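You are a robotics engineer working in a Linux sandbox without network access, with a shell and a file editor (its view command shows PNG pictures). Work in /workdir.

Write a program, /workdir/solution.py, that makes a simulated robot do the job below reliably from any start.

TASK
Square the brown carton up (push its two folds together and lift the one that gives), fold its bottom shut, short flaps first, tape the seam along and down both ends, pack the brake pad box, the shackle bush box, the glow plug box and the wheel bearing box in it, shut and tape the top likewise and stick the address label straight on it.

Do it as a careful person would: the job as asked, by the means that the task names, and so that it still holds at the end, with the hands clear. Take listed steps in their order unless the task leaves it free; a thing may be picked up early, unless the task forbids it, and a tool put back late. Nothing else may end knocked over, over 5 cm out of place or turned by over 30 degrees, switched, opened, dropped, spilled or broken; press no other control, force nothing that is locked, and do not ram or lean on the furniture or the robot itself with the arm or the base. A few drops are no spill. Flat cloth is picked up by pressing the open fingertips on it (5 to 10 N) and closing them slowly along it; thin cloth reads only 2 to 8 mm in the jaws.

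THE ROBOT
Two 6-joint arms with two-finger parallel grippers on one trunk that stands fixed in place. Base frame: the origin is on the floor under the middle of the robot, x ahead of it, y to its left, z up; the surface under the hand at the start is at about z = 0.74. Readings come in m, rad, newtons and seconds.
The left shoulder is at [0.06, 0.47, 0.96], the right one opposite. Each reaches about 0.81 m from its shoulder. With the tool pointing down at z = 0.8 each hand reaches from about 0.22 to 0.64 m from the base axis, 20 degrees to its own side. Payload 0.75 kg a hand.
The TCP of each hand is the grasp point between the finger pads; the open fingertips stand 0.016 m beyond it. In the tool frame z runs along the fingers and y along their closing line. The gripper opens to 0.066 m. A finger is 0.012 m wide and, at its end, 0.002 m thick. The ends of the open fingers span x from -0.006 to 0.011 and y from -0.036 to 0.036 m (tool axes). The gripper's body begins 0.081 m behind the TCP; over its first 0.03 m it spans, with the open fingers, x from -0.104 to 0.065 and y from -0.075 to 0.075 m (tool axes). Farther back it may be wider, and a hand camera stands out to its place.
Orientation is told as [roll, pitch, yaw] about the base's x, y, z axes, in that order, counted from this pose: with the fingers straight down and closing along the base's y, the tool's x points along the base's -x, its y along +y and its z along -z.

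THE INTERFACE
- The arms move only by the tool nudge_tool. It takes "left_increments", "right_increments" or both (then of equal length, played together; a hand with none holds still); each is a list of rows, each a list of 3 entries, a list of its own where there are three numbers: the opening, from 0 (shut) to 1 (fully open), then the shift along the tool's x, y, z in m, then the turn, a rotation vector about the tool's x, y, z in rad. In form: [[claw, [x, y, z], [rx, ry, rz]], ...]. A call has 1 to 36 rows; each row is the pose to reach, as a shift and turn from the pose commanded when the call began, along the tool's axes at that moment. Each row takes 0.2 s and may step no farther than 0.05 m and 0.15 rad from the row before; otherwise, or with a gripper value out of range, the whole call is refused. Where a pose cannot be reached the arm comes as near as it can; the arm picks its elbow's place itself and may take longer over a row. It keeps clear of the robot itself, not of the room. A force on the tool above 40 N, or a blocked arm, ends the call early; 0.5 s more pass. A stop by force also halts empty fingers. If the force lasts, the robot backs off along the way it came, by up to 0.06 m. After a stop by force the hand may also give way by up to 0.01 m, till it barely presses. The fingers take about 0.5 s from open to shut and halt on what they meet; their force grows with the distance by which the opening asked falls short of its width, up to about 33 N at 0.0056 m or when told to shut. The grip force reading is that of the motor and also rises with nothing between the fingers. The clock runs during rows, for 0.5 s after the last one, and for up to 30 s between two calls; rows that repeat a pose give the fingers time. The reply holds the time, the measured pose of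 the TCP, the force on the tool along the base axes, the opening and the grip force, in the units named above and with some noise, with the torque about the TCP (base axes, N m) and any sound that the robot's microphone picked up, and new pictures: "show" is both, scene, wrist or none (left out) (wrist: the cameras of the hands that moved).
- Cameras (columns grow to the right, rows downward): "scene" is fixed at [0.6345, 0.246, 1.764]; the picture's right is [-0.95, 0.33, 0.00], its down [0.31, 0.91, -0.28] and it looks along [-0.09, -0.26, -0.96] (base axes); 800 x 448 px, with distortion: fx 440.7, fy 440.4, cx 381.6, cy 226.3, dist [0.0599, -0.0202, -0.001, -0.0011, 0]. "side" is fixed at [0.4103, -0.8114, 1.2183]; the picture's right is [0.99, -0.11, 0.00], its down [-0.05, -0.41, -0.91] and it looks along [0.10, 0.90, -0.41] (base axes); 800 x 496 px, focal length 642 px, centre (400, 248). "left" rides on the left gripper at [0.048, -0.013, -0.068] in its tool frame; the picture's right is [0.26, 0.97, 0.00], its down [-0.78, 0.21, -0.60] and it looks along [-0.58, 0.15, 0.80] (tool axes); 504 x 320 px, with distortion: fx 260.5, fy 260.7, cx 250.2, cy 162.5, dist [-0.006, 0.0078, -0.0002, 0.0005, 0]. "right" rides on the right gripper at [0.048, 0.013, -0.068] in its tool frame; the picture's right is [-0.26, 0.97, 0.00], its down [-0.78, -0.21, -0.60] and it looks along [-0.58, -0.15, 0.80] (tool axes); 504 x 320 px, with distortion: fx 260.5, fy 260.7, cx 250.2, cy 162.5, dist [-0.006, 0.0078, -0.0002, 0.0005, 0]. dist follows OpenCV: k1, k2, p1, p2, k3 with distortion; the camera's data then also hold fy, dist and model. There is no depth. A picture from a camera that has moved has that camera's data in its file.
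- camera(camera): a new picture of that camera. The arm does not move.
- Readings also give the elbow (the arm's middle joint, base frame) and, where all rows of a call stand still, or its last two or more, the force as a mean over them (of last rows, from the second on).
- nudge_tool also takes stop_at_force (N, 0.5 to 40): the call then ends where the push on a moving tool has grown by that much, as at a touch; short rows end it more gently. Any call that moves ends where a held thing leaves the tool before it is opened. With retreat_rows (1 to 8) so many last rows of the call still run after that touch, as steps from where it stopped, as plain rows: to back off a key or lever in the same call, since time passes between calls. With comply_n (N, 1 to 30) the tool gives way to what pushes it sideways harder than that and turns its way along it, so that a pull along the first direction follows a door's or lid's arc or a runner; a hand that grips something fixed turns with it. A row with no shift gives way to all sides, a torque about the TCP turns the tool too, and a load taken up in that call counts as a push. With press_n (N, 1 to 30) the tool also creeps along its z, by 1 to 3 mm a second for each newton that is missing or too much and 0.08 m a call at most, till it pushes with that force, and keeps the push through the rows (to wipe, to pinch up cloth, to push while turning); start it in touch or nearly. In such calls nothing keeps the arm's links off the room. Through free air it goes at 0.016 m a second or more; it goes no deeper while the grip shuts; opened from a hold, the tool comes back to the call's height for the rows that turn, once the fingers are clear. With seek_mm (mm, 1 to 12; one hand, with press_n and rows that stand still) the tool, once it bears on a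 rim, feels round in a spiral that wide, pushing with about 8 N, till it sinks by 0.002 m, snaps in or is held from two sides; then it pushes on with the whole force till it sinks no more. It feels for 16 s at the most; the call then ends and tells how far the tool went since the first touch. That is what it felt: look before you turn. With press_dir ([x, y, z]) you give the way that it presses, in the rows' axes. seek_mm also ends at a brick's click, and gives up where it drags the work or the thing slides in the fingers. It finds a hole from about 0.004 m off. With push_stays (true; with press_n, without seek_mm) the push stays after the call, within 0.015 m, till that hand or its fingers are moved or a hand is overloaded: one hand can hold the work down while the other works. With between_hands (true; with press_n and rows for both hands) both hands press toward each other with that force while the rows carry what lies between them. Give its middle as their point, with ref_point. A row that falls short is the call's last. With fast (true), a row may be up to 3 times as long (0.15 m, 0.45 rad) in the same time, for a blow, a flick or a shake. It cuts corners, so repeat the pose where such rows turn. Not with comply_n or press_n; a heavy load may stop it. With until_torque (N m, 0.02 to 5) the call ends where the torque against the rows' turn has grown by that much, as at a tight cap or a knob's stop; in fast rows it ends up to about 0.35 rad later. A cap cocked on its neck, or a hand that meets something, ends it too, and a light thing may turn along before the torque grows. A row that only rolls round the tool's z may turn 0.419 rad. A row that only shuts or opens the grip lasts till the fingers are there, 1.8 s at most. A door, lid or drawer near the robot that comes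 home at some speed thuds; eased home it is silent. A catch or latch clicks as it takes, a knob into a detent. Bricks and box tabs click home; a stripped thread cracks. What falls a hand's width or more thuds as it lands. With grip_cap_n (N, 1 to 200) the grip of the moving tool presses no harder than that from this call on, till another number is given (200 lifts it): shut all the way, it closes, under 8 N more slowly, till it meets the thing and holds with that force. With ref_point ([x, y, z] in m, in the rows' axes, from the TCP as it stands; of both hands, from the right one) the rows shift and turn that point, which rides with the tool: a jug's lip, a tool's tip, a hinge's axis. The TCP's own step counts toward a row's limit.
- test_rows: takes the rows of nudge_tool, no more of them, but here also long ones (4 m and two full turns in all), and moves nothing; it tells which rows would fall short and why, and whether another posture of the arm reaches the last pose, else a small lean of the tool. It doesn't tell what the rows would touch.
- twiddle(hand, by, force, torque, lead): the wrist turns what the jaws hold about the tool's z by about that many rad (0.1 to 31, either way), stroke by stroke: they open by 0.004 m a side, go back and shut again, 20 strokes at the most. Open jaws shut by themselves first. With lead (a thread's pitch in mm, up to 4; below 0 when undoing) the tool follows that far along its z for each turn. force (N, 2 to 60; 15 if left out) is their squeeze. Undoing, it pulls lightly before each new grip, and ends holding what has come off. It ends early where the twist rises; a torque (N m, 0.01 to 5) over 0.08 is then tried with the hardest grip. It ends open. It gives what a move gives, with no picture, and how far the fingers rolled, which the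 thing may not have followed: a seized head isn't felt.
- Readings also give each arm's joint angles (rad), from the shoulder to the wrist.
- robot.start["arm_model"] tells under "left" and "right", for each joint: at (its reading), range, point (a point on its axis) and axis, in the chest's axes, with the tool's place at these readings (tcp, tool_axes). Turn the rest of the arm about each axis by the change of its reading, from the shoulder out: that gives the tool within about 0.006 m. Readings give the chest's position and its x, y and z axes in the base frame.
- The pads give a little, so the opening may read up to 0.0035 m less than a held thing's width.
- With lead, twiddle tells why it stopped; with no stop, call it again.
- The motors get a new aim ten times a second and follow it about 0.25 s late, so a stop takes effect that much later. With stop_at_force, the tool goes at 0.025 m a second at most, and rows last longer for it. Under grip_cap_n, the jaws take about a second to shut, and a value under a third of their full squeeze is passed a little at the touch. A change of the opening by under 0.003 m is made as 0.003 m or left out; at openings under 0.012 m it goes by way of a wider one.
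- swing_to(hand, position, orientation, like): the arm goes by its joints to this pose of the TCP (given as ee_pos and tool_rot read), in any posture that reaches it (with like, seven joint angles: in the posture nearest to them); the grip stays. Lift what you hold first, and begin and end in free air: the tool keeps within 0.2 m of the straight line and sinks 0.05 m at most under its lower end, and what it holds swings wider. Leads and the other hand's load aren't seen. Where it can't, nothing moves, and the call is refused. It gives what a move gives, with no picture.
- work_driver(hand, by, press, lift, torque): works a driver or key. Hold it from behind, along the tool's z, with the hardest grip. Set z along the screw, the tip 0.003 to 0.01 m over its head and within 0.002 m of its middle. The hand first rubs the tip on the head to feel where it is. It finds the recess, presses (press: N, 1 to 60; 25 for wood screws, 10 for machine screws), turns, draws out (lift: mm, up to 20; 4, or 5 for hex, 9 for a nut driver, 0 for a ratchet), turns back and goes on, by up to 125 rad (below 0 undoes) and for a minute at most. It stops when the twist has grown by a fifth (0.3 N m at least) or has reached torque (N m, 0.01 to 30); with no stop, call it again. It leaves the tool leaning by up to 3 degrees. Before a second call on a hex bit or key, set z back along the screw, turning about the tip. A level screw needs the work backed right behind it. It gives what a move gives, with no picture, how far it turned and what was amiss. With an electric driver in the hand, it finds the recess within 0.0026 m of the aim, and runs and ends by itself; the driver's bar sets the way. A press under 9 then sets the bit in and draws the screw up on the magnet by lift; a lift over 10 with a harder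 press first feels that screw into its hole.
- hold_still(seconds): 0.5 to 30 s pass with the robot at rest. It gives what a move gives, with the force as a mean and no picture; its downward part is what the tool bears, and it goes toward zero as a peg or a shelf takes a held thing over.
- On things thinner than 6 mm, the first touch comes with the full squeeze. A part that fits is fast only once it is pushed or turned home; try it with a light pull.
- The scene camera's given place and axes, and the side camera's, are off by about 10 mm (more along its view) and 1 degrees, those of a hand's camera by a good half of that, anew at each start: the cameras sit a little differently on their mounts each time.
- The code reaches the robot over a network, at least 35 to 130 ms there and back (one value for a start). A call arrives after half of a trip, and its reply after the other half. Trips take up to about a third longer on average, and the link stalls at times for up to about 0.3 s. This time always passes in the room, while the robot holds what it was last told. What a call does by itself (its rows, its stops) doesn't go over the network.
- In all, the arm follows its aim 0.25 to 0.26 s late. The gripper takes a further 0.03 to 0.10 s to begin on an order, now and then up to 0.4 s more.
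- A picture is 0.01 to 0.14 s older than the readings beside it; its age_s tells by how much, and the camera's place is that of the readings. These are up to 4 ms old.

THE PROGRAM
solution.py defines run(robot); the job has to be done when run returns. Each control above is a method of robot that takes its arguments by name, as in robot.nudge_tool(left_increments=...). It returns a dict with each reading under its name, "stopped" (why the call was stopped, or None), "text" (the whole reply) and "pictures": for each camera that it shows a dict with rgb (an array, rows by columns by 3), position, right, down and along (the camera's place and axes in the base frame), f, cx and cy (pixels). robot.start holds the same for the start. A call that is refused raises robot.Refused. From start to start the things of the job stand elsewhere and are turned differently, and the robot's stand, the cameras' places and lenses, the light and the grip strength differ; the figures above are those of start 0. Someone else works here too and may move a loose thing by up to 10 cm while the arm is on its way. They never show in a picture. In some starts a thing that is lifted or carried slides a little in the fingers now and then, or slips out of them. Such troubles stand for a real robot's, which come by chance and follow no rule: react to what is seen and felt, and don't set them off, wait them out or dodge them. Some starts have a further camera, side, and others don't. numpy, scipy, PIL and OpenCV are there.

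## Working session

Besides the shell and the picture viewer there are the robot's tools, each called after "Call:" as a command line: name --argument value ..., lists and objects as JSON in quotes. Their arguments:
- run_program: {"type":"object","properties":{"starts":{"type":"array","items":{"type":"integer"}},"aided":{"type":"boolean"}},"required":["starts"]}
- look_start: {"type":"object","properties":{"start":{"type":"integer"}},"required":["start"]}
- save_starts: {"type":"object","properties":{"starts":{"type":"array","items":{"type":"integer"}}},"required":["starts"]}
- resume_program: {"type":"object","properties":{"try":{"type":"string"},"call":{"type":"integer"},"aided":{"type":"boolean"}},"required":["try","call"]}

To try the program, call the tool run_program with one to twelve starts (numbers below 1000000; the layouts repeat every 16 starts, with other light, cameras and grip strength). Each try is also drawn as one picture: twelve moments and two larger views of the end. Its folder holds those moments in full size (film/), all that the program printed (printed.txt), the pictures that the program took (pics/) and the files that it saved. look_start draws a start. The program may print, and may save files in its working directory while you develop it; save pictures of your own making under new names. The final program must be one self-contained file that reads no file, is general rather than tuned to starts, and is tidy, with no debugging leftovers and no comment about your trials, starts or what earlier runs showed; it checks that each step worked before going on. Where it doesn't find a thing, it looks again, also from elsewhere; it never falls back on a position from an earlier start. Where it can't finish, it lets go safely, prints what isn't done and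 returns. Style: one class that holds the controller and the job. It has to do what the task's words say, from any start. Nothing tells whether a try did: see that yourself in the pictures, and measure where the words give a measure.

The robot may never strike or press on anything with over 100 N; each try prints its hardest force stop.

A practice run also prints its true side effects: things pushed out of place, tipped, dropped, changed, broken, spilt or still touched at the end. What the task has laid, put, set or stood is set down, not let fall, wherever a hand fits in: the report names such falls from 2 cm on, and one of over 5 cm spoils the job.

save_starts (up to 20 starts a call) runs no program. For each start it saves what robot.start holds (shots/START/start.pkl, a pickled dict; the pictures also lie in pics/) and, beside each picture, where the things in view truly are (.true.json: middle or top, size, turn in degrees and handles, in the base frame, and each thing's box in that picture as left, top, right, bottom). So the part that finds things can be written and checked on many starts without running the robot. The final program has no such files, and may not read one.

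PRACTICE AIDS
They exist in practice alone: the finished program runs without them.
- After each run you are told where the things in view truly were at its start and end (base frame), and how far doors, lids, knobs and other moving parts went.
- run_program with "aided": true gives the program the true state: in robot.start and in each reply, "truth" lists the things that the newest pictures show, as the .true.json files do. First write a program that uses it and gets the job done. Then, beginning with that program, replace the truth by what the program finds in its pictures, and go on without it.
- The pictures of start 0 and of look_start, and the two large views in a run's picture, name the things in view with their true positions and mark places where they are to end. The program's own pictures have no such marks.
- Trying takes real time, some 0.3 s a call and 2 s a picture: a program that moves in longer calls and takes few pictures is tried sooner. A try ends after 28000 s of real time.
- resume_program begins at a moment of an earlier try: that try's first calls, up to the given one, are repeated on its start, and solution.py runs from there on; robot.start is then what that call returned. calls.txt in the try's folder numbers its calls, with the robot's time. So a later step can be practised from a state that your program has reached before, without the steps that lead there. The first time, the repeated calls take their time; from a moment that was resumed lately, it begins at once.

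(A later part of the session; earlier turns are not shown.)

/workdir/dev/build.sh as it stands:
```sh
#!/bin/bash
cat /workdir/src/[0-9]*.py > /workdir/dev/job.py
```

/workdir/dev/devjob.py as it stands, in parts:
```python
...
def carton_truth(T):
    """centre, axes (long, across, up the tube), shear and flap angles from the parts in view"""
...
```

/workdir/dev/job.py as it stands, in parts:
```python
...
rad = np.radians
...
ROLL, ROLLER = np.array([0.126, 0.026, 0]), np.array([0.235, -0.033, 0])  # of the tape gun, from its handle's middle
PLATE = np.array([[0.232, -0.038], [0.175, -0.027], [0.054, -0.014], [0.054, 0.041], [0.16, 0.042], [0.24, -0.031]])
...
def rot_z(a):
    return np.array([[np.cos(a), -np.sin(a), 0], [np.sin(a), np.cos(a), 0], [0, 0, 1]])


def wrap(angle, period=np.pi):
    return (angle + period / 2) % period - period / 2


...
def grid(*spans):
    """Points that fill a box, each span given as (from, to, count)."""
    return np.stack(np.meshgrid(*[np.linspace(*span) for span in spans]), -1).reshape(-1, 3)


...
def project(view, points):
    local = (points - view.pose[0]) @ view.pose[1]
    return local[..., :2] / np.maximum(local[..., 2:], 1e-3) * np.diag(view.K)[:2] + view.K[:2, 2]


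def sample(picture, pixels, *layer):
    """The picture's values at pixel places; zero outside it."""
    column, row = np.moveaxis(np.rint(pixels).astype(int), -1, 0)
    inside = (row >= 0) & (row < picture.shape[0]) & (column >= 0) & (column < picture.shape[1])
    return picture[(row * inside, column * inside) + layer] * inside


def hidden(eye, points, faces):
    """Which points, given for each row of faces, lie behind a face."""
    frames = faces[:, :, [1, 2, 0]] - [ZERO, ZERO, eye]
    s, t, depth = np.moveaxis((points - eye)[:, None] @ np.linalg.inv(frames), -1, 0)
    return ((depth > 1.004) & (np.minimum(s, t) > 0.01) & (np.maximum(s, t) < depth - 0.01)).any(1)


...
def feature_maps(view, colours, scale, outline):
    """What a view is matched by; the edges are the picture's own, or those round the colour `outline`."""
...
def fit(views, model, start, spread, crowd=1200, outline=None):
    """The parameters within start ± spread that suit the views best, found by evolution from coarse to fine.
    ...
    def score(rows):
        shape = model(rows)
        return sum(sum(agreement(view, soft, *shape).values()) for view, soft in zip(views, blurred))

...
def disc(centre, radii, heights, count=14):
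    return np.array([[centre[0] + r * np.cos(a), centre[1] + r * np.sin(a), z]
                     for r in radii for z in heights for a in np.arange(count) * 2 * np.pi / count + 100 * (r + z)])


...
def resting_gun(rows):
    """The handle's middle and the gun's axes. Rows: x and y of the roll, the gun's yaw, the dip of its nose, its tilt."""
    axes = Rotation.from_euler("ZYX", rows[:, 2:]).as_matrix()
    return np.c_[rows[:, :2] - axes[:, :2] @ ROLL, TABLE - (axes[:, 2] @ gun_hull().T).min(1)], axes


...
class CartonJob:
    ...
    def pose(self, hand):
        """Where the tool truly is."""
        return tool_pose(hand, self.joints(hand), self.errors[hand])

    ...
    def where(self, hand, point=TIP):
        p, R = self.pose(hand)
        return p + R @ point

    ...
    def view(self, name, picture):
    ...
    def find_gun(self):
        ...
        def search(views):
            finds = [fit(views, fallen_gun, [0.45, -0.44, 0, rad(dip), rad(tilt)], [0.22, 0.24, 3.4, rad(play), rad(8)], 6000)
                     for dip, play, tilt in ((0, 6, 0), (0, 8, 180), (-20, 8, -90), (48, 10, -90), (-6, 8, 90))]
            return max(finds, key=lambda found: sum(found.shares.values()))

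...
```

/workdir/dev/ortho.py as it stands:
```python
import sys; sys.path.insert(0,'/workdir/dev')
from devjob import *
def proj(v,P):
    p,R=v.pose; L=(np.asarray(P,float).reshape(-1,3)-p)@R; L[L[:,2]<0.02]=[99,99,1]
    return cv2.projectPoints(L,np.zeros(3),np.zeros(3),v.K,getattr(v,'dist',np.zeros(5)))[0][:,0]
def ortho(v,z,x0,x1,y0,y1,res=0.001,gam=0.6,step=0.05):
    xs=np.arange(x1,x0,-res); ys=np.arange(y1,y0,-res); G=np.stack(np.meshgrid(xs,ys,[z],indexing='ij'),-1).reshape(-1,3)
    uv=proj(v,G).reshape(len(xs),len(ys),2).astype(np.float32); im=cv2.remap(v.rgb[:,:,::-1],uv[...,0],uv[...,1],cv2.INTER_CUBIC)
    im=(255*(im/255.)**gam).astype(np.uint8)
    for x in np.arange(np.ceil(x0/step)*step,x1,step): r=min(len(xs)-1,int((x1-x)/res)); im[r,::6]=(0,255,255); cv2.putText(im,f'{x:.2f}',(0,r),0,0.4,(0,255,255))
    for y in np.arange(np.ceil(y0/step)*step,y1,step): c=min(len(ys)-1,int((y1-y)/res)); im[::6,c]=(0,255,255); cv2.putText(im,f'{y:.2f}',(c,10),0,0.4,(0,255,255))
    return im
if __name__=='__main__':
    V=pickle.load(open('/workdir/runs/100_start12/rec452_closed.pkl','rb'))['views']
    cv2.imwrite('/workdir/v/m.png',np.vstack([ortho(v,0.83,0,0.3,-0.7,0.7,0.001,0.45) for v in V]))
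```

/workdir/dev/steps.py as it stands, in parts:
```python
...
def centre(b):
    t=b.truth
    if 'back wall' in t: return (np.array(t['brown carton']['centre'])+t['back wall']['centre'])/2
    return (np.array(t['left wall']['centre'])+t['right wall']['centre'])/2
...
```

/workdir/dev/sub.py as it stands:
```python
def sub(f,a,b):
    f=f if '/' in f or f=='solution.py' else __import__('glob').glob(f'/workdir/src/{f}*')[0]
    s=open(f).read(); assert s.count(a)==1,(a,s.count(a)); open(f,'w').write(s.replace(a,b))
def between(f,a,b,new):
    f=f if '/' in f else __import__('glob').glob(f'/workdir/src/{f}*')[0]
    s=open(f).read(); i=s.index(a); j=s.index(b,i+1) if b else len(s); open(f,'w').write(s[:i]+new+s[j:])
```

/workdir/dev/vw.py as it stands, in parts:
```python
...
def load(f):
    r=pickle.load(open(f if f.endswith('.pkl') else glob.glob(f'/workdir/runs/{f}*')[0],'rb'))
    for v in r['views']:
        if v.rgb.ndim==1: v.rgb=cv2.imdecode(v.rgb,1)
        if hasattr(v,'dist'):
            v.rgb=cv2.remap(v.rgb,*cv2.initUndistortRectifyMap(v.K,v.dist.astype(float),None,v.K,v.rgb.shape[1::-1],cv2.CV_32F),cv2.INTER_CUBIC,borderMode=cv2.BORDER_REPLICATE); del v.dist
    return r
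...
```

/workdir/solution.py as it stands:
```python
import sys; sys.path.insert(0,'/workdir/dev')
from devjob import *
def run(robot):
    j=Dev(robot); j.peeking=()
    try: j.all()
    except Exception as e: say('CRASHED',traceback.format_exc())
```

```bash
cd /workdir; cat src/30_vision.py; ls runs/*/rec*fallen* ; cat dev/off.py dev/dr.py
```

```text
# ---- Fitting models to pictures
# A model turns rows of parameters into faces (each a corner and its two sides) and into coloured points.

def colour_map(rgb, colour):
    """How well each pixel has one of the colours that are named, from 0 to 1."""
    red, green, blue = cv2.split(np.log(cv2.GaussianBlur(rgb, (0, 0), 0.7) + np.float32(12)))
    u, v = red - green, blue - green
    return np.clip(0.5 + 5 * np.max([np.min([a * u + b * v + c * green - least for a, b, c, least in COLOURS[name]], 0)
                                     for name in colour.split()], 0), 0, 1)


def edge_map(rgb):
    """How clearly an edge runs through each pixel, for eight directions."""
    logs = cv2.GaussianBlur(np.log(rgb + np.float32(20)), (0, 0), 1)
    dx, dy = cv2.Sobel(logs, -1, 1, 0), cv2.Sobel(logs, -1, 0, 1)
    tensor = cv2.GaussianBlur(np.dstack([(a * b).sum(2) for a, b in ((dx, dx), (dx, dy), (dy, dy))]), (0, 0), 0.8)
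    turns = np.arange(8) * np.pi / 4
    sharp = np.maximum(tensor @ np.float32([-1 - 2 * np.cos(turns), -4 * np.sin(turns), -1 + 2 * np.cos(turns)]), 0)
    return sharp / (sharp + 0.2)


def unveiled(rgb):
    """The pixels that do not show the black robot, which reaches in from the picture's border."""
    smooth = cv2.blur(rgb, (3, 3))
    black = cv2.morphologyEx(np.uint8((smooth.max(2) < 52) & (np.ptp(smooth, 2) < 16)), cv2.MORPH_OPEN, np.ones((7, 7)))
    regions = cv2.connectedComponents(np.pad(black, 1, constant_values=1))[1]
    return 1 - cv2.dilate(np.float32(regions == regions[0, 0])[1:-1, 1:-1], np.ones((7, 7)))


def project(view, points):
    local = (points - view.pose[0]) @ view.pose[1]
    return local[..., :2] / np.maximum(local[..., 2:], 1e-3) * np.diag(view.K)[:2] + view.K[:2, 2]


def sample(picture, pixels, *layer):
    """The picture's values at pixel places; zero outside it."""
    column, row = np.moveaxis(np.rint(pixels).astype(int), -1, 0)
    inside = (row >= 0) & (row < picture.shape[0]) & (column >= 0) & (column < picture.shape[1])
    return picture[(row * inside, column * inside) + layer] * inside


def hidden(eye, points, faces):
    """Which points, given for each row of faces, lie behind a face."""
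    frames = faces[:, :, [1, 2, 0]] - [ZERO, ZERO, eye]
    s, t, depth = np.moveaxis((points - eye)[:, None] @ np.linalg.inv(frames), -1, 0)
    return ((depth > 1.004) & (np.minimum(s, t) > 0.01) & (np.maximum(s, t) < depth - 0.01)).any(1)


def agreement(view, maps, faces, points):
    """For the edges and for each colour: how well the maps bear the model out, as far as it is in sight."""
    def share(values, pixels, among=True):
        return values.mean(1) / np.maximum((sample(maps["free"], pixels) * among).mean(1), 0.4 * np.mean(among))

    shares = {}
    for colour in points:
        pixels = project(view, points[colour])
        shares[colour] = sample(maps[colour], pixels).mean(1) if colour == "dark" else share(sample(maps[colour], pixels), pixels)
    if faces is not None:
        corner, a, b = np.moveaxis(faces, 2, 0)
        starts, sides = np.hstack([corner, corner, corner + a, corner + b]), np.hstack([a, b, b, a])
        along = (starts[:, :, None] + np.linspace(0.08, 0.92, 7)[:, None] * sides[:, :, None]).reshape(len(faces), -1, 3)
        pixels, shown = project(view, along), ~hidden(view.pose[0], along, faces)
        run = pixels[:, 1::7] - pixels[:, ::7]
        direction = np.rint(np.arctan2(run[..., 1], run[..., 0]) * 8 / np.pi).astype(int) % 8
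        shares["edges"] = share(sample(maps["edges"], pixels, np.repeat(direction, 7, 1)) * shown, pixels, shown if len(faces) == 1 else True)
    return shares


def feature_maps(view, colours, scale, outline):
    """What a view is matched by; the edges are the picture's own, or those round the colour `outline`."""
    maps, picture = {"free": unveiled(view.rgb)}, view.rgb
    for colour in colours:
        maps[colour] = colour_map(view.rgb, colour.removeprefix("no "))
        if colour == outline:
            maps[colour] = cv2.morphologyEx(maps[colour], cv2.MORPH_CLOSE, np.ones((int(0.003 * scale + 1) * 2 + 1,) * 2))
            picture = 100 * cv2.merge([maps[colour]] * 3) + 80
        maps[colour] *= (-1 if colour.startswith("no ") else 1) * (1 if colour == "dark" else maps["free"])
    return {**maps, "edges": edge_map(picture) * maps["free"][..., None]}


def fit(views, model, start, spread, crowd=1200, outline=None):
    """The parameters within start ± spread that suit the views best, found by evolution from coarse to fine.
    Their quality, from 0 to 1, is how well the two best views bear out the edges, or else the first colour."""
    def soften(sharp, blur, scale):
        soft = {name: cv2.GaussianBlur(picture, (0, 0), blur * scale) for name, picture in sharp.items()}
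        soft["edges"] -= cv2.blur(sharp["edges"], (int(3 * blur * scale + 6) * 2 + 1,) * 2)
        return {**soft, "edges": soft["edges"] * (2 + 400 * blur)}

    def score(rows):
        shape = model(rows)
        return sum(sum(agreement(view, soft, *shape).values()) for view, soft in zip(views, blurred))

    start, spread, random = np.array(start, float), np.array(spread, float), np.random.default_rng(0)
    faces, points = model(start[None])
    lead = "edges" if faces is not None else next(iter(points))
    middle = (faces[:, :, 0] if faces is not None else points[lead]).mean((0, 1))
    scales = [view.K[0, 0] / np.linalg.norm(middle - view.pose[0]) for view in views]
    maps = [feature_maps(view, points, scale, outline) for view, scale in zip(views, scales)]
    rows = np.vstack([start, start + spread * random.uniform(-1, 1, (crowd, len(start)))])
    for blur in (0.008, 0.003, 0.001):
        blurred = [soften(sharp, blur, scale) for sharp, scale in zip(maps, scales)]
        for generation in range(7):
            if generation in (2, 4) and len(start) > 4:  # each flap once through its whole swing
                sweeps = np.where(np.eye(len(start), dtype=bool)[4:], np.linspace(start - spread, start + spread, 33 + generation)[:, None], best[0])
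                rows = np.vstack([rows[:60], *sweeps])
            best = rows[np.argsort(-np.concatenate([score(part) for part in np.array_split(rows, 1 + len(rows) // 300)]))[:12]]
            parents, mates = best[random.integers(12, size=(2, 120))]
            rows = np.where(random.random(parents.shape) < 0.25, mates, parents)
            size = spread * np.exp(random.uniform(-5, -0.7, (120, 1))) * (random.random(rows.shape) < 2.5 / len(start))
            rows = np.vstack([best, np.clip(rows + size * random.normal(size=rows.shape), start - spread, start + spread)])
    each = [agreement(view, {**sharp, "edges": cv2.dilate(sharp["edges"], None)}, *model(best[:1])) for view, sharp in zip(views, maps)]
    shares = {name: np.sort([share[name][0] for share in each])[-2:].mean() for name in each[0]}
    return SimpleNamespace(model=model, row=best[0], shares=shares, quality=shares[lead])


def heading(yaw):
    return np.stack([np.cos(yaw), np.sin(yaw), 0 * yaw], -1)


def placed(rows, points, z=TABLE):
    """Points of a thing whose x, y and yaw head each row."""
    along = heading(rows[:, 2])
    return np.c_[rows[:, :2], np.full(len(rows), z)][:, None] + points @ np.stack([along, np.cross(Z, along), 0 * along + Z], 1)


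def sleeve(middle, a, b, c):
    """The four faces that run along c from round the parallelogram a, b."""
    middle, a, b, c = np.broadcast_arrays(middle, a, b, c)
    corner = middle - (a + b) / 2
    return np.stack([np.stack([corner + shift, side, c], 1) for shift, side in ((0, a), (a, b), (a + b, -a), (b, -b))], 1)


def table_edge(rows):
    """Rows: x of the table's near edge."""
    corners = rows[:, :, None] * X + np.outer([-0.55, -0.1], Y) + TABLE * Z
    return np.stack(np.broadcast_arrays(corners, 0.45 * Y, 0.002 * X), 2), {}


def lying_carton(rows):
    """Rows: x, y and yaw of the long wall that lies on the table, and the angle of the short walls to it."""
    along, shear = heading(rows[:, 2]), rows[:, 3:]
    across, length = np.cross(Z, along), HEIGHT + 2 * FLAP
    up = (SHORT - 0.003 * np.cos(shear)) * (Z * np.sin(shear) - across * np.cos(shear))
    middle = np.c_[rows[:, :2], np.full(len(rows), TABLE + 0.003)] + up / 2 - length / 2 * along
    return sleeve(middle, (LONG - 0.003 * np.cos(shear)) * across, up, length * along), {}


def standing_carton(rows, rim):
    """Rows: x, y, yaw, the angle between the walls, and how far the right, far, left and near flaps are folded in."""
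    walls = sleeve(np.c_[rows[:, :2], np.full(len(rows), TABLE)], LONG * heading(rows[:, 2]),
                   SHORT * heading(rows[:, 2] + rows[:, 3]), (rim - TABLE) * Z)
    corner, side, up = np.moveaxis(walls, 2, 0)
    along, angles = side / np.linalg.norm(side, axis=2, keepdims=True), rows[:, 4:, None]
    hinge = corner + up + 0.003 * along - np.outer([0, 0.005, 0, 0.005], Z)
    flaps = np.stack([hinge, side - 0.006 * along, FLAP * (Z * np.cos(angles) + np.cross(Z, along) * np.sin(angles))], 2)
    return np.hstack([walls, flaps]), {}


def colour_patch(rows, size, colour):
    """Rows: x and y of a box, whichever way it is turned."""
    centre = np.c_[rows, np.full(len(rows), TABLE + 0.7 * size[2])][:, None]
    return None, {colour: centre + disc(ZERO, (0.01, 0.022), [0], 8), "no " + colour: centre + disc(ZERO, [0.08], [0])}


def lying_box(rows, size, colour):
    """Rows: x, y, yaw and the height of the box's underside."""
    along = heading(rows[:, 2])
    end = np.c_[rows[:, :2], rows[:, 3] + size[2] / 2] - size[0] / 2 * along
    points = placed(rows, grid((-0.45, 0.45, 7), (-0.43, 0.43, 5), (0.1, 0.92, 3)) * size, 0) + rows[:, None, 3:] * Z
    return sleeve(end, size[1] * np.cross(Z, along), size[2] * Z, size[0] * along), {colour: points, colour + " white": points}


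def box_found(found):
    """The block that a fit of lying_box stands for."""
    size = found.model.keywords["size"]
    return SimpleNamespace(**vars(found), **vars(block(at_height(found.row, found.row[3] + size[2] / 2), rot_z(found.row[2]), size)))


def disc(centre, radii, heights, count=14):
    return np.array([[centre[0] + r * np.cos(a), centre[1] + r * np.sin(a), z]
                     for r in radii for z in heights for a in np.arange(count) * 2 * np.pi / count + 100 * (r + z)])


def lying_gun(rows):
    """Rows: x, y and yaw of the handle's middle."""
    points = {"red": np.vstack([grid((-0.057, 0.064, 8), (-0.01, 0.01, 2), (-0.014, 0.014, 2)), disc(ROLL, (0.02, 0.033), [0.024])]),
              "orange": disc(ROLL, (0.041, 0.051), [0.024]), "dark": disc(ROLLER, (0.004, 0.008), [0.025], 4)}
    return None, {colour: placed(rows, points[colour], TABLE + 0.029) for colour in points}


def gun_hull():
    """The gun's outermost points."""
    return np.vstack([disc(ROLL, [0.052], (-0.026, 0.025), 24), disc(ROLLER, [0.012], (-0.027, 0.025)),
                      grid((-0.062, 0.066, 2), (-0.012, 0.012, 2), (-0.016, 0.016, 2)), np.c_[PLATE, np.full(len(PLATE), -0.029)]])


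def resting_gun(rows):
    """The handle's middle and the gun's axes. Rows: x and y of the roll, the gun's yaw, the dip of its nose, its tilt."""
    axes = Rotation.from_euler("ZYX", rows[:, 2:]).as_matrix()
    return np.c_[rows[:, :2] - axes[:, :2] @ ROLL, TABLE - (axes[:, 2] @ gun_hull().T).min(1)], axes


def fallen_gun(rows):
    middle, axes = resting_gun(rows)
    points = {"red": grid((-0.056, 0.058, 9), (-0.008, 0.008, 2), (-0.011, 0.011, 2)), "orange": disc(ROLL, [0.047], (-0.018, 0, 0.018)),
              "no red": disc(ROLL, [0.047], (-0.018, 0.018))}
    return None, {colour: middle[:, None] + points[colour] @ axes.transpose(0, 2, 1) for colour in points}


def gun_in_hand(rows):
    """The handle's middle and the gun's axes, in tool axes. Rows: x and z of that middle,
    the gun's turn about the jaws' closing line, and its sway toward one jaw."""
    axes = Rotation.from_euler("YXZ", np.c_[-rows[:, 2], np.full(len(rows), np.pi), rows[:, 3]]).as_matrix()
    return rows[:, :1] * X + rows[:, 1:2] * Z, axes


def held_gun(rows, p, R):
    """The gun as it looks from its side plate's side, in a tool that stands at p, R."""
    middle, axes = gun_in_hand(rows)
    middle, turned = (p + middle @ R.T)[:, None], (R @ axes).transpose(0, 2, 1)
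    corners = middle + np.c_[PLATE, np.full(len(PLATE), -0.029)] @ turned
    faces = np.stack(np.broadcast_arrays(corners[:, :-1], np.diff(corners, axis=1), 0.002 * turned[:, 2:]), 2)
    return faces, {"red": middle + grid((-0.055, 0.04, 8), (-0.009, 0.009, 2), (-0.014, -0.005, 2)) @ turned,
                   "dark": middle + (ROLLER + [[0.009, 0, -0.022], [0.004, -0.008, -0.022], [0.008, 0.005, -0.022]]) @ turned}


def stuck_label(rows, z=RIM + 0.002):
    """Rows: x, y and yaw of the label."""
    corner, along, across = np.moveaxis(placed(rows, np.array([[-1, -1, 0], [1, -1, 0], [-1, 1, 0]]) * (*LABEL, 0) / 2, z), 1, 0)
    white = grid((-0.47, 0.47, 9), (-0.46, 0.46, 7), (0, 0, 1)) * (*LABEL, 0)
    return np.stack([corner, along - corner, across - corner], 1)[:, None], {"white": placed(rows, white, z)}


def lying_label(rows):
    """The same on its feeder."""
    faces, points = stuck_label(rows, TABLE + FEEDER[2])
    dark = np.vstack([grid((-0.028, 0.08, 8), (-0.05, 0.05, 2), (0, 0, 1)), grid((0.065, 0.08, 2), (-0.04, 0.04, 4), (0, 0, 1))])
    return faces, {**points, "dark": placed(rows, dark, TABLE + FEEDER[2])}


def tape_contrast(views, spots, normal, across):
    """For each view, how much more orange spots are than the card beside them; masked where it does not show them."""
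    contrasts = []
    for view in views:
        pixels = project(view, spots + np.array([-0.058, -0.006, 0.006, 0.058])[:, None, None] * across)
        logs = np.log(cv2.blur(view.rgb, (3, 3)) + 12.0)
        tint = sample(logs[..., 0] - logs[..., 2], pixels)
        shown = sample(unveiled(view.rgb), pixels).all(0) & (unit(view.pose[0] - spots.mean(0)) @ normal > 0.15)
        contrasts.append(np.where(shown, tint[1:3].min(0) - tint[::3].max(0), np.nan))
    return np.ma.masked_invalid(contrasts)
runs/132_start93/rec464_fallen_gun.pkl
runs/132_start93/rec467_fallen_gun.pkl
runs/132_start93/rec514_fallen_gun.pkl
runs/132_start93/rec517_fallen_gun.pkl
runs/133_start93/rec465_fallen_gun.pkl
runs/133_start93/rec468_fallen_gun.pkl
runs/133_start93/rec516_fallen_gun.pkl
runs/133_start93/rec519_fallen_gun.pkl
runs/134_start109/rec470_fallen_gun.pkl
runs/134_start109/rec473_fallen_gun.pkl
runs/134_start109/rec510_fallen_gun.pkl
runs/134_start109/rec513_fallen_gun.pkl
runs/134_start109/rec546_fallen_gun.pkl
runs/134_start109/rec550_fallen_gun.pkl
import sys; sys.path.insert(0,'/workdir/dev')
import devjob
from devjob import *
devjob.say=print
def state(run,n):
    j=Dev.__new__(Dev); j.__dict__.update(pickle.load(open(f'/workdir/runs/{run}/state{n}.pkl','rb'))); return j
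# dr.py try/recNNN ... : draws the recorded fit over its views
import sys; sys.path.insert(0,'/workdir/dev')
from vw import *
rows=[]
for f in sys.argv[1:]:
    r=load(f); faces,points=r['model'](r['row'][None]); c=faces[0,:,0].mean(0) if faces is not None else next(iter(points.values()))[0].mean(0)
    if r['kind']=='standing_carton': c=np.r_[r['row'][:2],0.85]
    rows.append(draw(r['views'][:4],faces,points,c))
cv2.imwrite('/workdir/v/m.png',np.vstack(rows))
```

```bash
cd /workdir; cat dev/vw.py; cat > dev/fg.py <<'E'
import sys; sys.path.insert(0,'/workdir/dev')
from vw import *
import job
rows=[]
for f in sys.argv[1:]:
    r=load(f); t=r['known']['red tape gun']; c=np.array(t['centre']); print(f,t['centre'],t['handles'],t['yaw'],t['tilt'])
    ims=[]
    for v in r['views']:
        p=job.project(v,c); s=v.K[0,0]/np.linalg.norm(c-v.pose[0]); k=190/(0.34*s)
        M=np.array([[k,0,95-k*p[0]],[0,k,95-k*p[1]]]); ims.append(cv2.warpAffine(v.rgb[:,:,::-1],M,(190,190),flags=cv2.INTER_CUBIC))
    rows.append(np.hstack(ims+[ims[0]*0]*(7-len(ims)))[:,:7*190])
cv2.imwrite('/workdir/v/m.png',np.vstack(rows))
E
python3 dev/fg.py 132_start93/rec464 132_start93/rec514 133_start93/rec465 133_start93/rec516 134_start109/rec470 134_start109/rec510
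```

```text
import sys; sys.path.insert(0,'/workdir/dev')
from ortho import *
def load(f):
    r=pickle.load(open(f if f.endswith('.pkl') else glob.glob(f'/workdir/runs/{f}*')[0],'rb'))
    for v in r['views']:
        if v.rgb.ndim==1: v.rgb=cv2.imdecode(v.rgb,1)
        if hasattr(v,'dist'):
            v.rgb=cv2.remap(v.rgb,*cv2.initUndistortRectifyMap(v.K,v.dist.astype(float),None,v.K,v.rgb.shape[1::-1],cv2.CV_32F),cv2.INTER_CUBIC,borderMode=cv2.BORDER_REPLICATE); del v.dist
    return r
def draw(views,faces,points,c,r=0.2,size=380):
    row=[]
    for v in views:
        A=around(v,c,r,size); im=cv2.warpAffine(v.rgb[:,:,::-1],A,(size,size),flags=cv2.INTER_CUBIC); im=(255*(im/255.)**0.75).astype(np.uint8)
        T=lambda P:((project(v,P)@A[:,:2].T+A[:,2]).clip(-2000,2000)*8).astype(np.int32)
        if faces is not None:
            o,a,b=np.moveaxis(faces[0],1,0); S=np.vstack([o,o,o+a,o+b]); D=np.vstack([a,b,b,a]); P=(S[:,None]+np.linspace(0,1,14)[:,None]*D[:,None]).reshape(1,-1,3)
            for q in T(P[~hidden(v.pose[0],P,faces)]): cv2.circle(im,tuple(map(int,q)),6,(0,255,0),-1,16,3)
        for k,P in points.items():
            for q in T(P[0]): cv2.circle(im,tuple(map(int,q)),4,(255,255,0),-1,16,3)
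        row.append(im)
    return np.hstack(row+[row[0]*0]*(4-len(row)))
def around(v,c,r,size=380):
    uv=proj(v,c)[0]; d=(np.asarray(c)-v.pose[0])@v.pose[1][:,2]; k=size/(2*r*v.K[0,0]/d)
    return np.array([[k,0,size/2-k*uv[0]],[0,k,size/2-k*uv[1]]])
if __name__=='__main__':
    rows=[]
    for f in sys.argv[1:]:
        r=load(f); c=carton_truth(r['truth']); c=c.centre if c else SPOT
        row=[cv2.warpAffine(v.rgb[:,:,::-1],around(v,c,0.23),(380,380),flags=cv2.INTER_CUBIC) for v in r['views']]
        rows.append(np.hstack(row+[row[0]*0]*(4-len(row))))
    cv2.imwrite('/workdir/v/m.png',np.vstack(rows))
132_start93/rec464 [0.602, -0.26, 0.767] [[0.643, -0.174, 0.761]] -105.0 176
132_start93/rec514 [0.475, -0.364, 0.769] [[0.559, -0.409, 0.769]] 141.0 0
133_start93/rec465 [0.351, -0.383, 0.827] [[0.399, -0.395, 0.908]] 165.0 90
133_start93/rec516 [0.607, -0.435, 0.789] [[0.697, -0.458, 0.772]] 166.0 90
134_start109/rec470 [0.592, -0.308, 0.789] [[0.63, -0.223, 0.772]] -114.0 90
134_start109/rec510 [0.3, -0.403, 0.827] [[0.347, -0.39, 0.908]] -164.0 90
```

View /workdir/v/m.png

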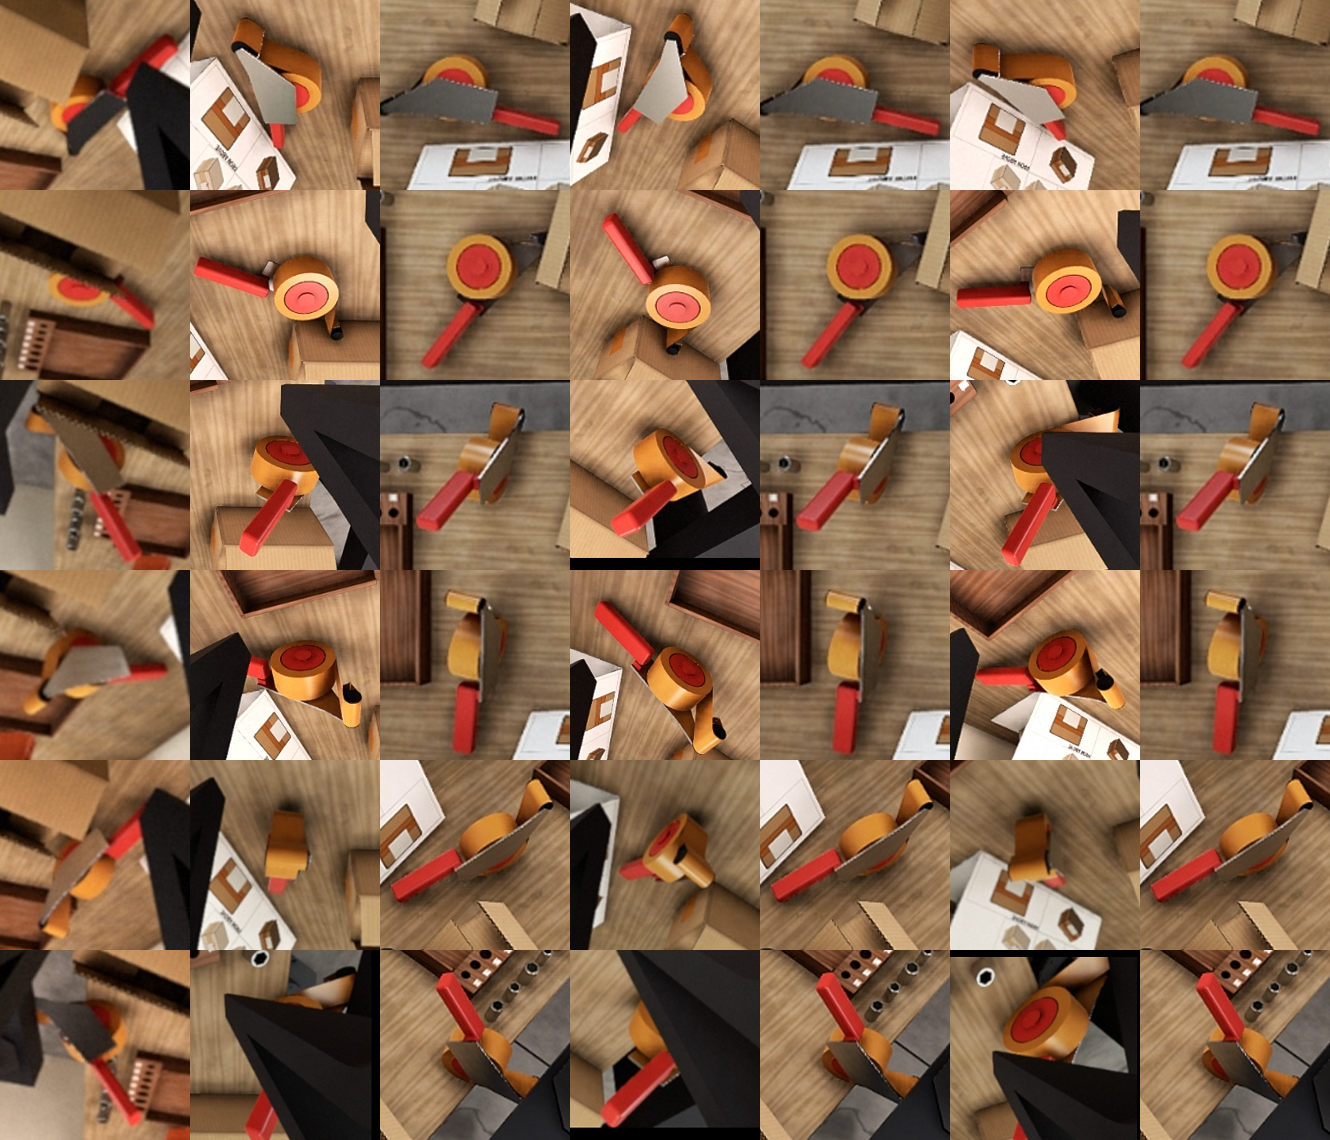

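```bash
cd /workdir; python3 - <<'E'
import sys; sys.path.insert(0,'dev')
from sub import *
sub('30','''    return SimpleNamespace(model=model, row=best[0], shares=shares, quality=shares[lead])''','''    return SimpleNamespace(model=model, row=best[0], shares=shares, quality=shares[lead], score=score(best[:1])[0])''')
E
bash dev/build.sh; cat > dev/fg2.py <<'E'
import sys; sys.path.insert(0,'/workdir/dev')
from vw import *
import job,time
from job import *
def m2(rows):
    middle, axes = resting_gun(rows)
    points = {"red": grid((-0.056, 0.058, 9), (-0.008, 0.008, 2), (-0.011, 0.011, 2)), "orange": np.vstack([disc(ROLL, [0.047], (-0.018, 0, 0.018)),ROLLER+grid((-0.03,0,4),(0,0,1),(-0.015,0.015,4))]),
              "no red": disc(ROLL, [0.047], (-0.018, 0.018))}
    return None, {colour: middle[:, None] + points[colour] @ axes.transpose(0, 2, 1) for colour in points}
def m3(rows):
    middle, axes = resting_gun(rows); turned=axes.transpose(0, 2, 1)
    corners = middle[:,None] + np.c_[PLATE, np.full(len(PLATE), -0.029)] @ turned
    faces = np.stack(np.broadcast_arrays(corners[:, :-1], np.diff(corners, axis=1), 0.002 * turned[:, 2:]), 2)
    return faces, m2(rows)[1]
for f in '132_start93/rec464 132_start93/rec514 133_start93/rec465 133_start93/rec516 134_start109/rec470 134_start109/rec510 134_start109/rec546'.split():
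    r=load(f); t=r['known']['red tape gun']; print(f,t['yaw'],t['tilt'])
    V=[v for i,v in enumerate(r['views']) if v.name!='scene' or i==2]
    for m in (fallen_gun,m2,m3):
        o=''; t0=time.time()
        for dip, play, tilt in ((0, 6, 0), (0, 8, 180), (-20, 8, -90), (48, 10, -90), (-6, 8, 90)):
            x=job.FIT(V, m, [0.45, -0.44, 0, rad(dip), rad(tilt)], [0.22, 0.24, 3.4, rad(play), rad(8)], 6000) if hasattr(job,'FIT') else fit(V, m, [0.45, -0.44, 0, rad(dip), rad(tilt)], [0.22, 0.24, 3.4, rad(play), rad(8)], 6000)
            h=resting_gun(x.row[None])[0][0]; o+=' | %.2f e%3.0f y%4.0f'%(x.score,1e3*np.linalg.norm(h-t['handles'][0]),np.degrees(wrap(x.row[2]-rad(t['yaw']),2*np.pi)))
        print('  ',m.__name__[:2],o,'%.0fs'%(time.time()-t0))
E
timeout 570 python3 dev/fg2.py
```

```text
132_start93/rec464 -105.0 176
   fa  | 4.66 e 10 y -19 | 5.36 e  6 y  -0 | 4.61 e 17 y -16 | 2.27 e256 y 178 | 3.66 e 11 y -16 3s
   m2  | 4.41 e 20 y   1 | 5.35 e  6 y   1 | 4.12 e 17 y -18 | 2.16 e360 y 164 | 4.10 e 18 y  -4 3s
   m3  | 4.32 e 17 y -18 | 8.08 e  3 y  -1 | 5.42 e 18 y  -8 | 3.57 e249 y 170 | 3.95 e 15 y -20 6s
132_start93/rec514 141.0 0
   fa  | 7.08 e  3 y   2 | 5.62 e  7 y  24 | 5.08 e  9 y  24 | 2.46 e151 y  -9 | 4.72 e  1 y  25 3s
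   m2  | 6.64 e  3 y   2 | 4.95 e  5 y  21 | 4.16 e137 y 118 | 2.31 e204 y -20 | 4.84 e  3 y-179 3s
   m3  | 7.10 e  5 y   4 | 4.38 e124 y  23 | 4.69 e126 y  35 | 2.82 e179 y -40 | 4.86 e 10 y  -7 6s
133_start93/rec465 165.0 90
   fa  | 3.09 e177 y  76 | 3.09 e178 y 116 | 2.83 e136 y -30 | 6.58 e  1 y  -2 | 2.97 e174 y 175 3s
   m2  | 3.05 e177 y  79 | 2.84 e127 y -24 | 2.74 e192 y 122 | 6.57 e  2 y  -4 | 2.84 e124 y -26 3s
   m3  | 3.71 e128 y -28 | 3.75 e290 y 137 | 3.46 e188 y 114 | 8.17 e  7 y   0 | 3.30 e159 y -17 6s
133_start93/rec516 166.0 90
   fa  | 5.72 e  7 y -11 | 4.61 e 15 y -26 | 6.63 e  6 y   3 | 2.69 e187 y -90 | 5.08 e 11 y  -1 3s
   m2  | 5.32 e  6 y -12 | 4.77 e 14 y -28 | 6.62 e  7 y   3 | 2.88 e220 y-114 | 4.66 e 12 y -20 3s
   m3  | 5.85 e  5 y  -7 | 4.82 e 18 y -33 | 7.92 e  5 y  -1 | 2.32 e269 y-131 | 6.00 e 13 y  -8 6s
134_start109/rec470 -114.0 90
   fa  | 4.35 e 19 y  -8 | 5.02 e  9 y  11 | 6.65 e  6 y   1 | 3.11 e235 y 176 | 5.72 e  9 y   3 3s
   m2  | 4.14 e 15 y   6 | 4.66 e 10 y  11 | 6.83 e  6 y   2 | 2.80 e238 y 175 | 5.04 e  8 y   3 3s
   m3  | 4.65 e 14 y   1 | 4.59 e 24 y  22 | 8.46 e  6 y   1 | 2.31 e154 y  20 | 4.95 e  8 y   1 7s
134_start109/rec510 -164.0 90
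   fa  | 3.40 e189 y  97 | 3.09 e155 y -44 | 2.20 e210 y  99 | 5.99 e  5 y   6 | 2.10 e157 y -54 3s
   m2  | 2.85 e187 y  96 | 2.95 e155 y -32 | 2.03 e217 y  96 | 6.04 e  6 y   4 | 2.11 e243 y  90 3s
   m3  | 3.06 e283 y 121 | 3.91 e244 y  77 | 2.84 e200 y  90 | 7.79 e  5 y   3 | 1.78 e162 y-147 7s
134_start109/rec546 -164.0 90
   fa  | 3.50 e187 y  96 | 3.24 e167 y -44 | 2.20 e148 y -50 | 6.18 e  6 y   3 | 2.04 e158 y -53 3s
   m2  | 2.87 e188 y  95 | 2.90 e167 y -43 | 2.01 e215 y  92 | 6.00 e  5 y   4 | 2.19 e130 y -47 3s
   m3  | 3.04 e285 y 121 | 4.39 e170 y -43 | 2.86 e194 y  87 | 7.96 e  5 y   1 | 2.28 e202 y -81 7s
```

```bash
cd /workdir; python3 - <<'E'
import sys; sys.path.insert(0,'dev')
from sub import *
sub('30','''    points = {"red": grid((-0.056, 0.058, 9), (-0.008, 0.008, 2), (-0.011, 0.011, 2)), "orange": disc(ROLL, [0.047], (-0.018, 0, 0.018)),
''','''    points = {"red": grid((-0.056, 0.058, 9), (-0.008, 0.008, 2), (-0.011, 0.011, 2)),
              "orange": np.vstack([disc(ROLL, [0.047], (-0.018, 0, 0.018)), ROLLER + grid((-0.03, 0, 4), (0, 0, 1), (-0.015, 0.015, 4))]),
''')
sub('50','key=lambda found: sum(found.shares.values()))','key=lambda found: found.score)')
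E
bash dev/build.sh; ls runs/134_start113/rec1[0-5]*; python3 dev/dr.py 134_start113/rec099 134_start113/rec121 134_start113/rec134
python3 - <<'E'
import glob,re
n=0;bad=[]
for f in sorted(glob.glob('/workdir/runs/1[23][0-9]_*/log.txt')):
    step=''
    for l in open(f):
        if l.startswith('=='): step=l[3:5]
        if 'find_carton' in l and 'flaps' in l:
            n+=1
            for i,x in enumerate(l.split('flaps ')[1].split()):
                a,b=x.split('/')
                if b!='?' and abs(float(a)-float(b))>20: bad.append((f.split('/')[3],step,i,x))
print(n,len(bad)); 
from collections import Counter
print(Counter((b[0],b[1],b[2]) for b in bad))
E
```

```text
runs/134_start113/rec121_standing_carton.pkl
runs/134_start113/rec126_standing_carton.pkl
runs/134_start113/rec134_standing_carton.pkl
runs/134_start113/rec154_standing_carton.pkl
runs/134_start113/rec158_standing_carton.pkl
928 428
Counter({('127_start85', '17', 1): 56, ('127_start85', '17', 0): 53, ('127_start85', '17', 2): 48, ('127_start85', '17', 3): 44, ('127_start87', '2 ', 3): 32, ('126_start71', '2 ', 3): 30, ('126_start71', '2 ', 1): 18, ('127_start87', '2 ', 1): 14, ('130_start100', '17', 3): 8, ('130_start92', '6 ', 2): 8, ('126_start65', '8 ', 0): 6, ('127_start90', '17', 3): 6, ('130_start92', '17', 2): 6, ('130_start92', '6 ', 0): 5, ('134_start109', '17', 3): 5, ('134_start111', '17', 3): 4, ('134_start113', '3 ', 1): 4, ('126_start65', '5 ', 3): 2, ('126_start65', '6 ', 2): 2, ('127_start84', '2 ', 3): 2, ('127_start85', '6 ', 3): 2, ('127_start90', '6 ', 3): 2, ('129_start90', '18', 3): 2, ('130_start95', '6 ', 3): 2, ('134_start109', '6 ', 3): 2, ('134_start117', '6 ', 3): 2, ('126_start64', '6 ', 3): 1, ('126_start64', '14', 2): 1, ('126_start64', '15', 2): 1, ('126_start64',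 '18', 3): 1, ('126_start65', '6 ', 3): 1, ('126_start65', '7 ', 2): 1, ('126_start65', '7 ', 3): 1, ('126_start66', '3 ', 3): 1, ('126_start66', '5 ', 3): 1, ('127_start83', '5 ', 3): 1, ('127_start83', '6 ', 3): 1, ('127_start83', '7 ', 3): 1, ('127_start83', '17', 2): 1, ('127_start84', '2 ', 1): 1, ('127_start85', '5 ', 3): 1, ('127_start85', '6 ', 0): 1, ('127_start85', '15', 2): 1, ('127_start85', '16', 3): 1, ('127_start88', '6 ', 3): 1, ('127_start89', '17', 2): 1, ('127_start89', '18', 2): 1, ('127_start90', '5 ', 3): 1, ('127_start90', '7 ', 3): 1, ('127_start90', '17', 0): 1, ('127_start90', '17', 1): 1, ('127_start90', '17', 2): 1, ('127_start91', '4 ', 3): 1, ('127_start91', '5 ', 3): 1, ('127_start91', '6 ', 3): 1, ('129_start90', '16', 3): 1, ('129_start90', '17', 3): 1, ('130_start100', '3 ', 1): 1, ('130_start100', '3 ', 3): 1, ('130_start100', '7 ', 2): 1, ('130_start100', '11', 0): 1, ('130_start100', '12', 0): 1, ('130_start100', '13', 0): 1, ('130_start100', '14', 0): 1, ('130_start100', '16', 3): 1, ('130_start86', '18', 0): 1, ('130_start92', '7 ', 2): 1, ('130_start92', '17', 0): 1, ('130_start93', '16', 1): 1, ('130_start93', '17', 1): 1, ('130_start94', '7 ', 0): 1, ('130_start94', '16', 3): 1, ('130_start94', '18', 3): 1, ('130_start95', '7 ', 3): 1, ('134_start109', '5 ', 3): 1, ('134_start111', '6 ', 3): 1, ('134_start111', '16', 3): 1, ('134_start112', '3 ', 1): 1, ('134_start112', '6 ', 3): 1, ('134_start113', '5 ', 3): 1, ('134_start113', '6 ', 3): 1, ('134_start113', '16', 3): 1, ('134_start113', '17', 2): 1, ('134_start117', '3 ', 3): 1, ('134_start117', '5 ', 3): 1, ('134_start117', '7 ', 0): 1, ('134_start117', '7 ', 3): 1, ('134_start119', '17', 2): 1, ('134_start119', '18', 2): 1})
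```

View /workdir/v/m.png

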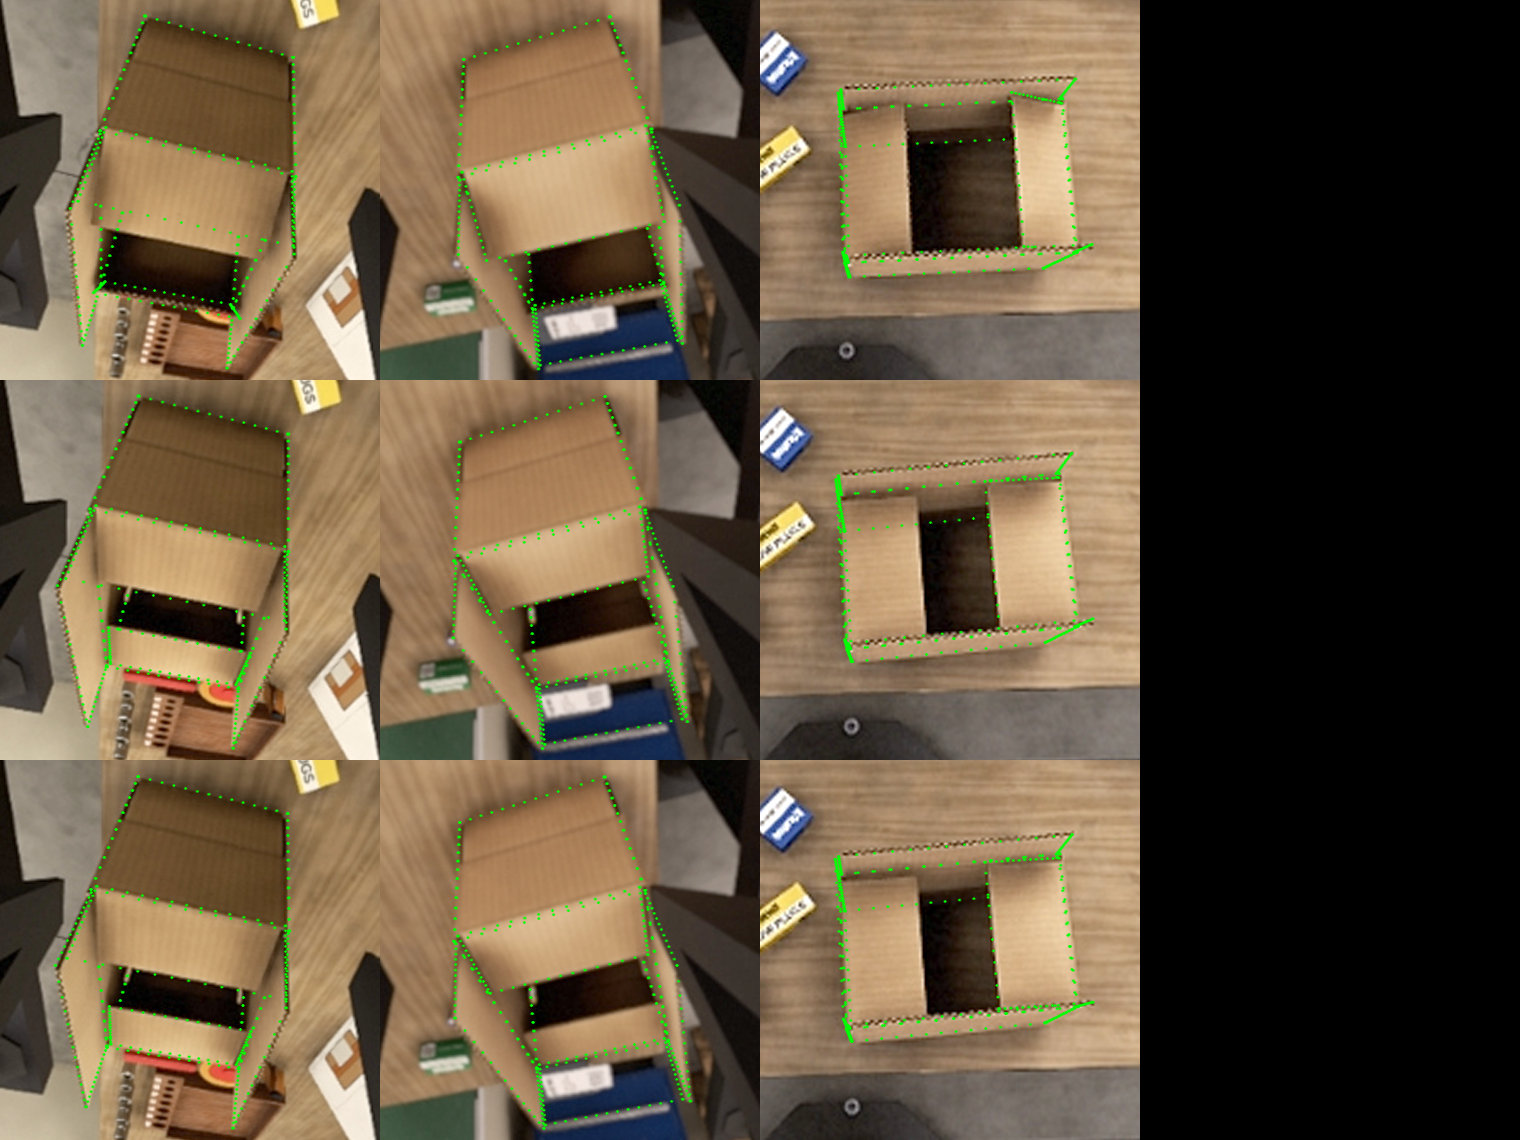

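```bash
cd /workdir; cat > dev/fl.py <<'E'
import sys; sys.path.insert(0,'/workdir/dev')
from vw import *
import job,time
from job import *
from devjob import carton_truth
from multiprocessing import Pool
def edges(view,maps,faces):
    corner, a, b = np.moveaxis(faces, 2, 0)
    starts, sides = np.hstack([corner, corner, corner + a, corner + b]), np.hstack([a, b, b, a])
    along = (starts[:, :, None] + np.linspace(0.08, 0.92, 7)[:, None] * sides[:, :, None]).reshape(len(faces), -1, 3)
    pixels, shown = project(view, along), ~hidden(view.pose[0], along, faces)
    run = pixels[:, 1::7] - pixels[:, ::7]
    direction = np.rint(np.arctan2(run[..., 1], run[..., 0]) * 8 / np.pi).astype(int) % 8
    n=np.cross(a,b); d=corner+(a+b)/2-view.pose[0]; cos=np.abs((n*d).sum(-1))/np.linalg.norm(n,axis=-1)/np.linalg.norm(d,axis=-1)
    return sample(maps["edges"], pixels, np.repeat(direction, 7, 1)) * shown, sample(maps['free'],pixels), np.repeat(np.tile(cos,4),7,1), np.repeat(np.linalg.norm(run,axis=-1),7,1),shown
def one(f):
    r=load(f); c=carton_truth(r['truth'])
    if c is None or len(r['views'])!=3 or abs(c.R[2,2])<0.98: return []
    row=r['row'].copy(); e=c.R[:,0]; a=np.arctan2(e[1],e[0]); a=row[2]+wrap(a-row[2]); F=[]
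    if np.linalg.norm(row[:2]-c.centre[:2])>0.012 or abs(a-row[2])>0.1: return []
    for d in (-Y,X,Y,-X):
        g=[x for (w,k),(n,x) in c.flaps.items() if n@rot_z(a)@d>0.8 and (k=='top')==(c.R[2,2]>0)]; F.append(g[0] if g else np.nan)
    F=np.array(F); row[4:]=np.where(np.isnan(F),row[4:],rad(F))
    S=[]
    for v in r['views']:
        scale=v.K[0,0]/np.linalg.norm(np.r_[row[:2],0.85]-v.pose[0]); sharp=feature_maps(v,{},scale,None); blur=0.001
        soft={k:cv2.GaussianBlur(p,(0,0),blur*scale) for k,p in sharp.items()}; soft['edges']-=cv2.blur(sharp['edges'],(int(3*blur*scale+6)*2+1,)*2); S.append(soft)
    out=[]
    for i in range(4):
        if np.isnan(F[i]) or (i%2 and np.nanmax(F[::2])>20): continue
        A=np.arange(-65,96,1.5) if i%2==0 else np.arange(-15,116,1.5); rows=np.tile(row,(len(A),1)); rows[:,4+i]=rad(A); faces=r['model'](rows)[0]
        E=[edges(v,s,faces) for v,s in zip(r['views'],S)]; res=[]
        for var in range(6):
            sc=0
            for val,free,cos,ln,shown in E:
                w=[1,np.minimum(cos/0.15,1),np.minimum(cos/0.3,1),np.minimum(cos/0.5,1),np.minimum(cos/0.3,1)*np.minimum(ln/4,1),np.minimum(cos/0.3,1)][var]
                if var==5: val=val-0.08*shown*free
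                sc=sc+(val*w).mean(1)/np.maximum(free.mean(1),0.4)
            near=np.abs(A-F[i])<15; res.append(sc[near].max()-sc[~near].max() if near.any() else 0)
        out.append((f[14:].replace('_standing_carton.pkl',''),i,F[i],res))
    return out
if __name__=='__main__':
    fs=sorted(glob.glob('/workdir/runs/13[04]_*/rec*standing*')+glob.glob('/workdir/runs/12[67]_*/rec*standing*'))
    fs=[f for f in fs if 'start85' not in f]
    with Pool(2) as p: R=sum(p.map(one,fs,8),[])
    pickle.dump(R,open('/workdir/v/fl.pkl','wb'))
    M=np.array([r[3] for r in R]); F=np.array([r[2] for r in R]); I=np.array([r[1] for r in R])
    for name,sel in (('long spread',(I%2==0)&(F<-25)),('long up',(I%2==0)&(abs(F)<=25)),('long half',(I%2==0)&(F>25)&(F<70)),('long shut',(I%2==0)&(F>=70)),('short up',(I%2==1)&(F<25)),('short half',(I%2==1)&(F>=25)&(F<70)),('short shut',(I%2==1)&(F>=70))):
        print(name,sel.sum(),(M[sel]<0).sum(0),np.percentile(M[sel],5,axis=0).round(3)*100,np.median(M[sel],0).round(3)*100)
E
time timeout 570 python3 dev/fl.py
```

```text
long spread 384 [3 0 0 2 0 0] [3.7 4.1 4.1 3.4 4.4 4.3] [8.1 8.7 8.1 7.3 8.  8. ]
long up 340 [ 0  5 37 66 41 16] [ 2.   0.9 -0.6 -1.8 -0.7  0.1] [5.8 5.2 4.  2.2 3.8 4.2]
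long half 110 [1 0 0 0 2 2] [1.5 3.  2.5 1.6 1.8 2.4] [4.9 5.5 4.9 3.8 4.  4.8]
long shut 298 [76 44 43 28 40 54] [-2.1 -0.6 -0.5 -0.2 -0.4 -0.5] [0.8 1.3 1.3 1.5 1.3 1.1]
short up 478 [ 3  9 18 93 24 17] [ 2.1  1.3  0.4 -1.7  0.   0.4] [6.1 5.5 3.7 1.6 3.3 3.5]
short half 38 [ 7  9 11 13 10  4] [-0.6 -1.  -1.3 -1.6 -1.2 -0.2] [1.3 1.  0.7 0.5 0.8 1.8]
short shut 204 [8 3 2 0 2 0] [0.3 0.8 1.  1.3 1.1 1.3] [2.9 3.8 4.  4.2 4.  3.7]
real	0m47.487s
user	1m26.358s
sys	0m5.641s
```

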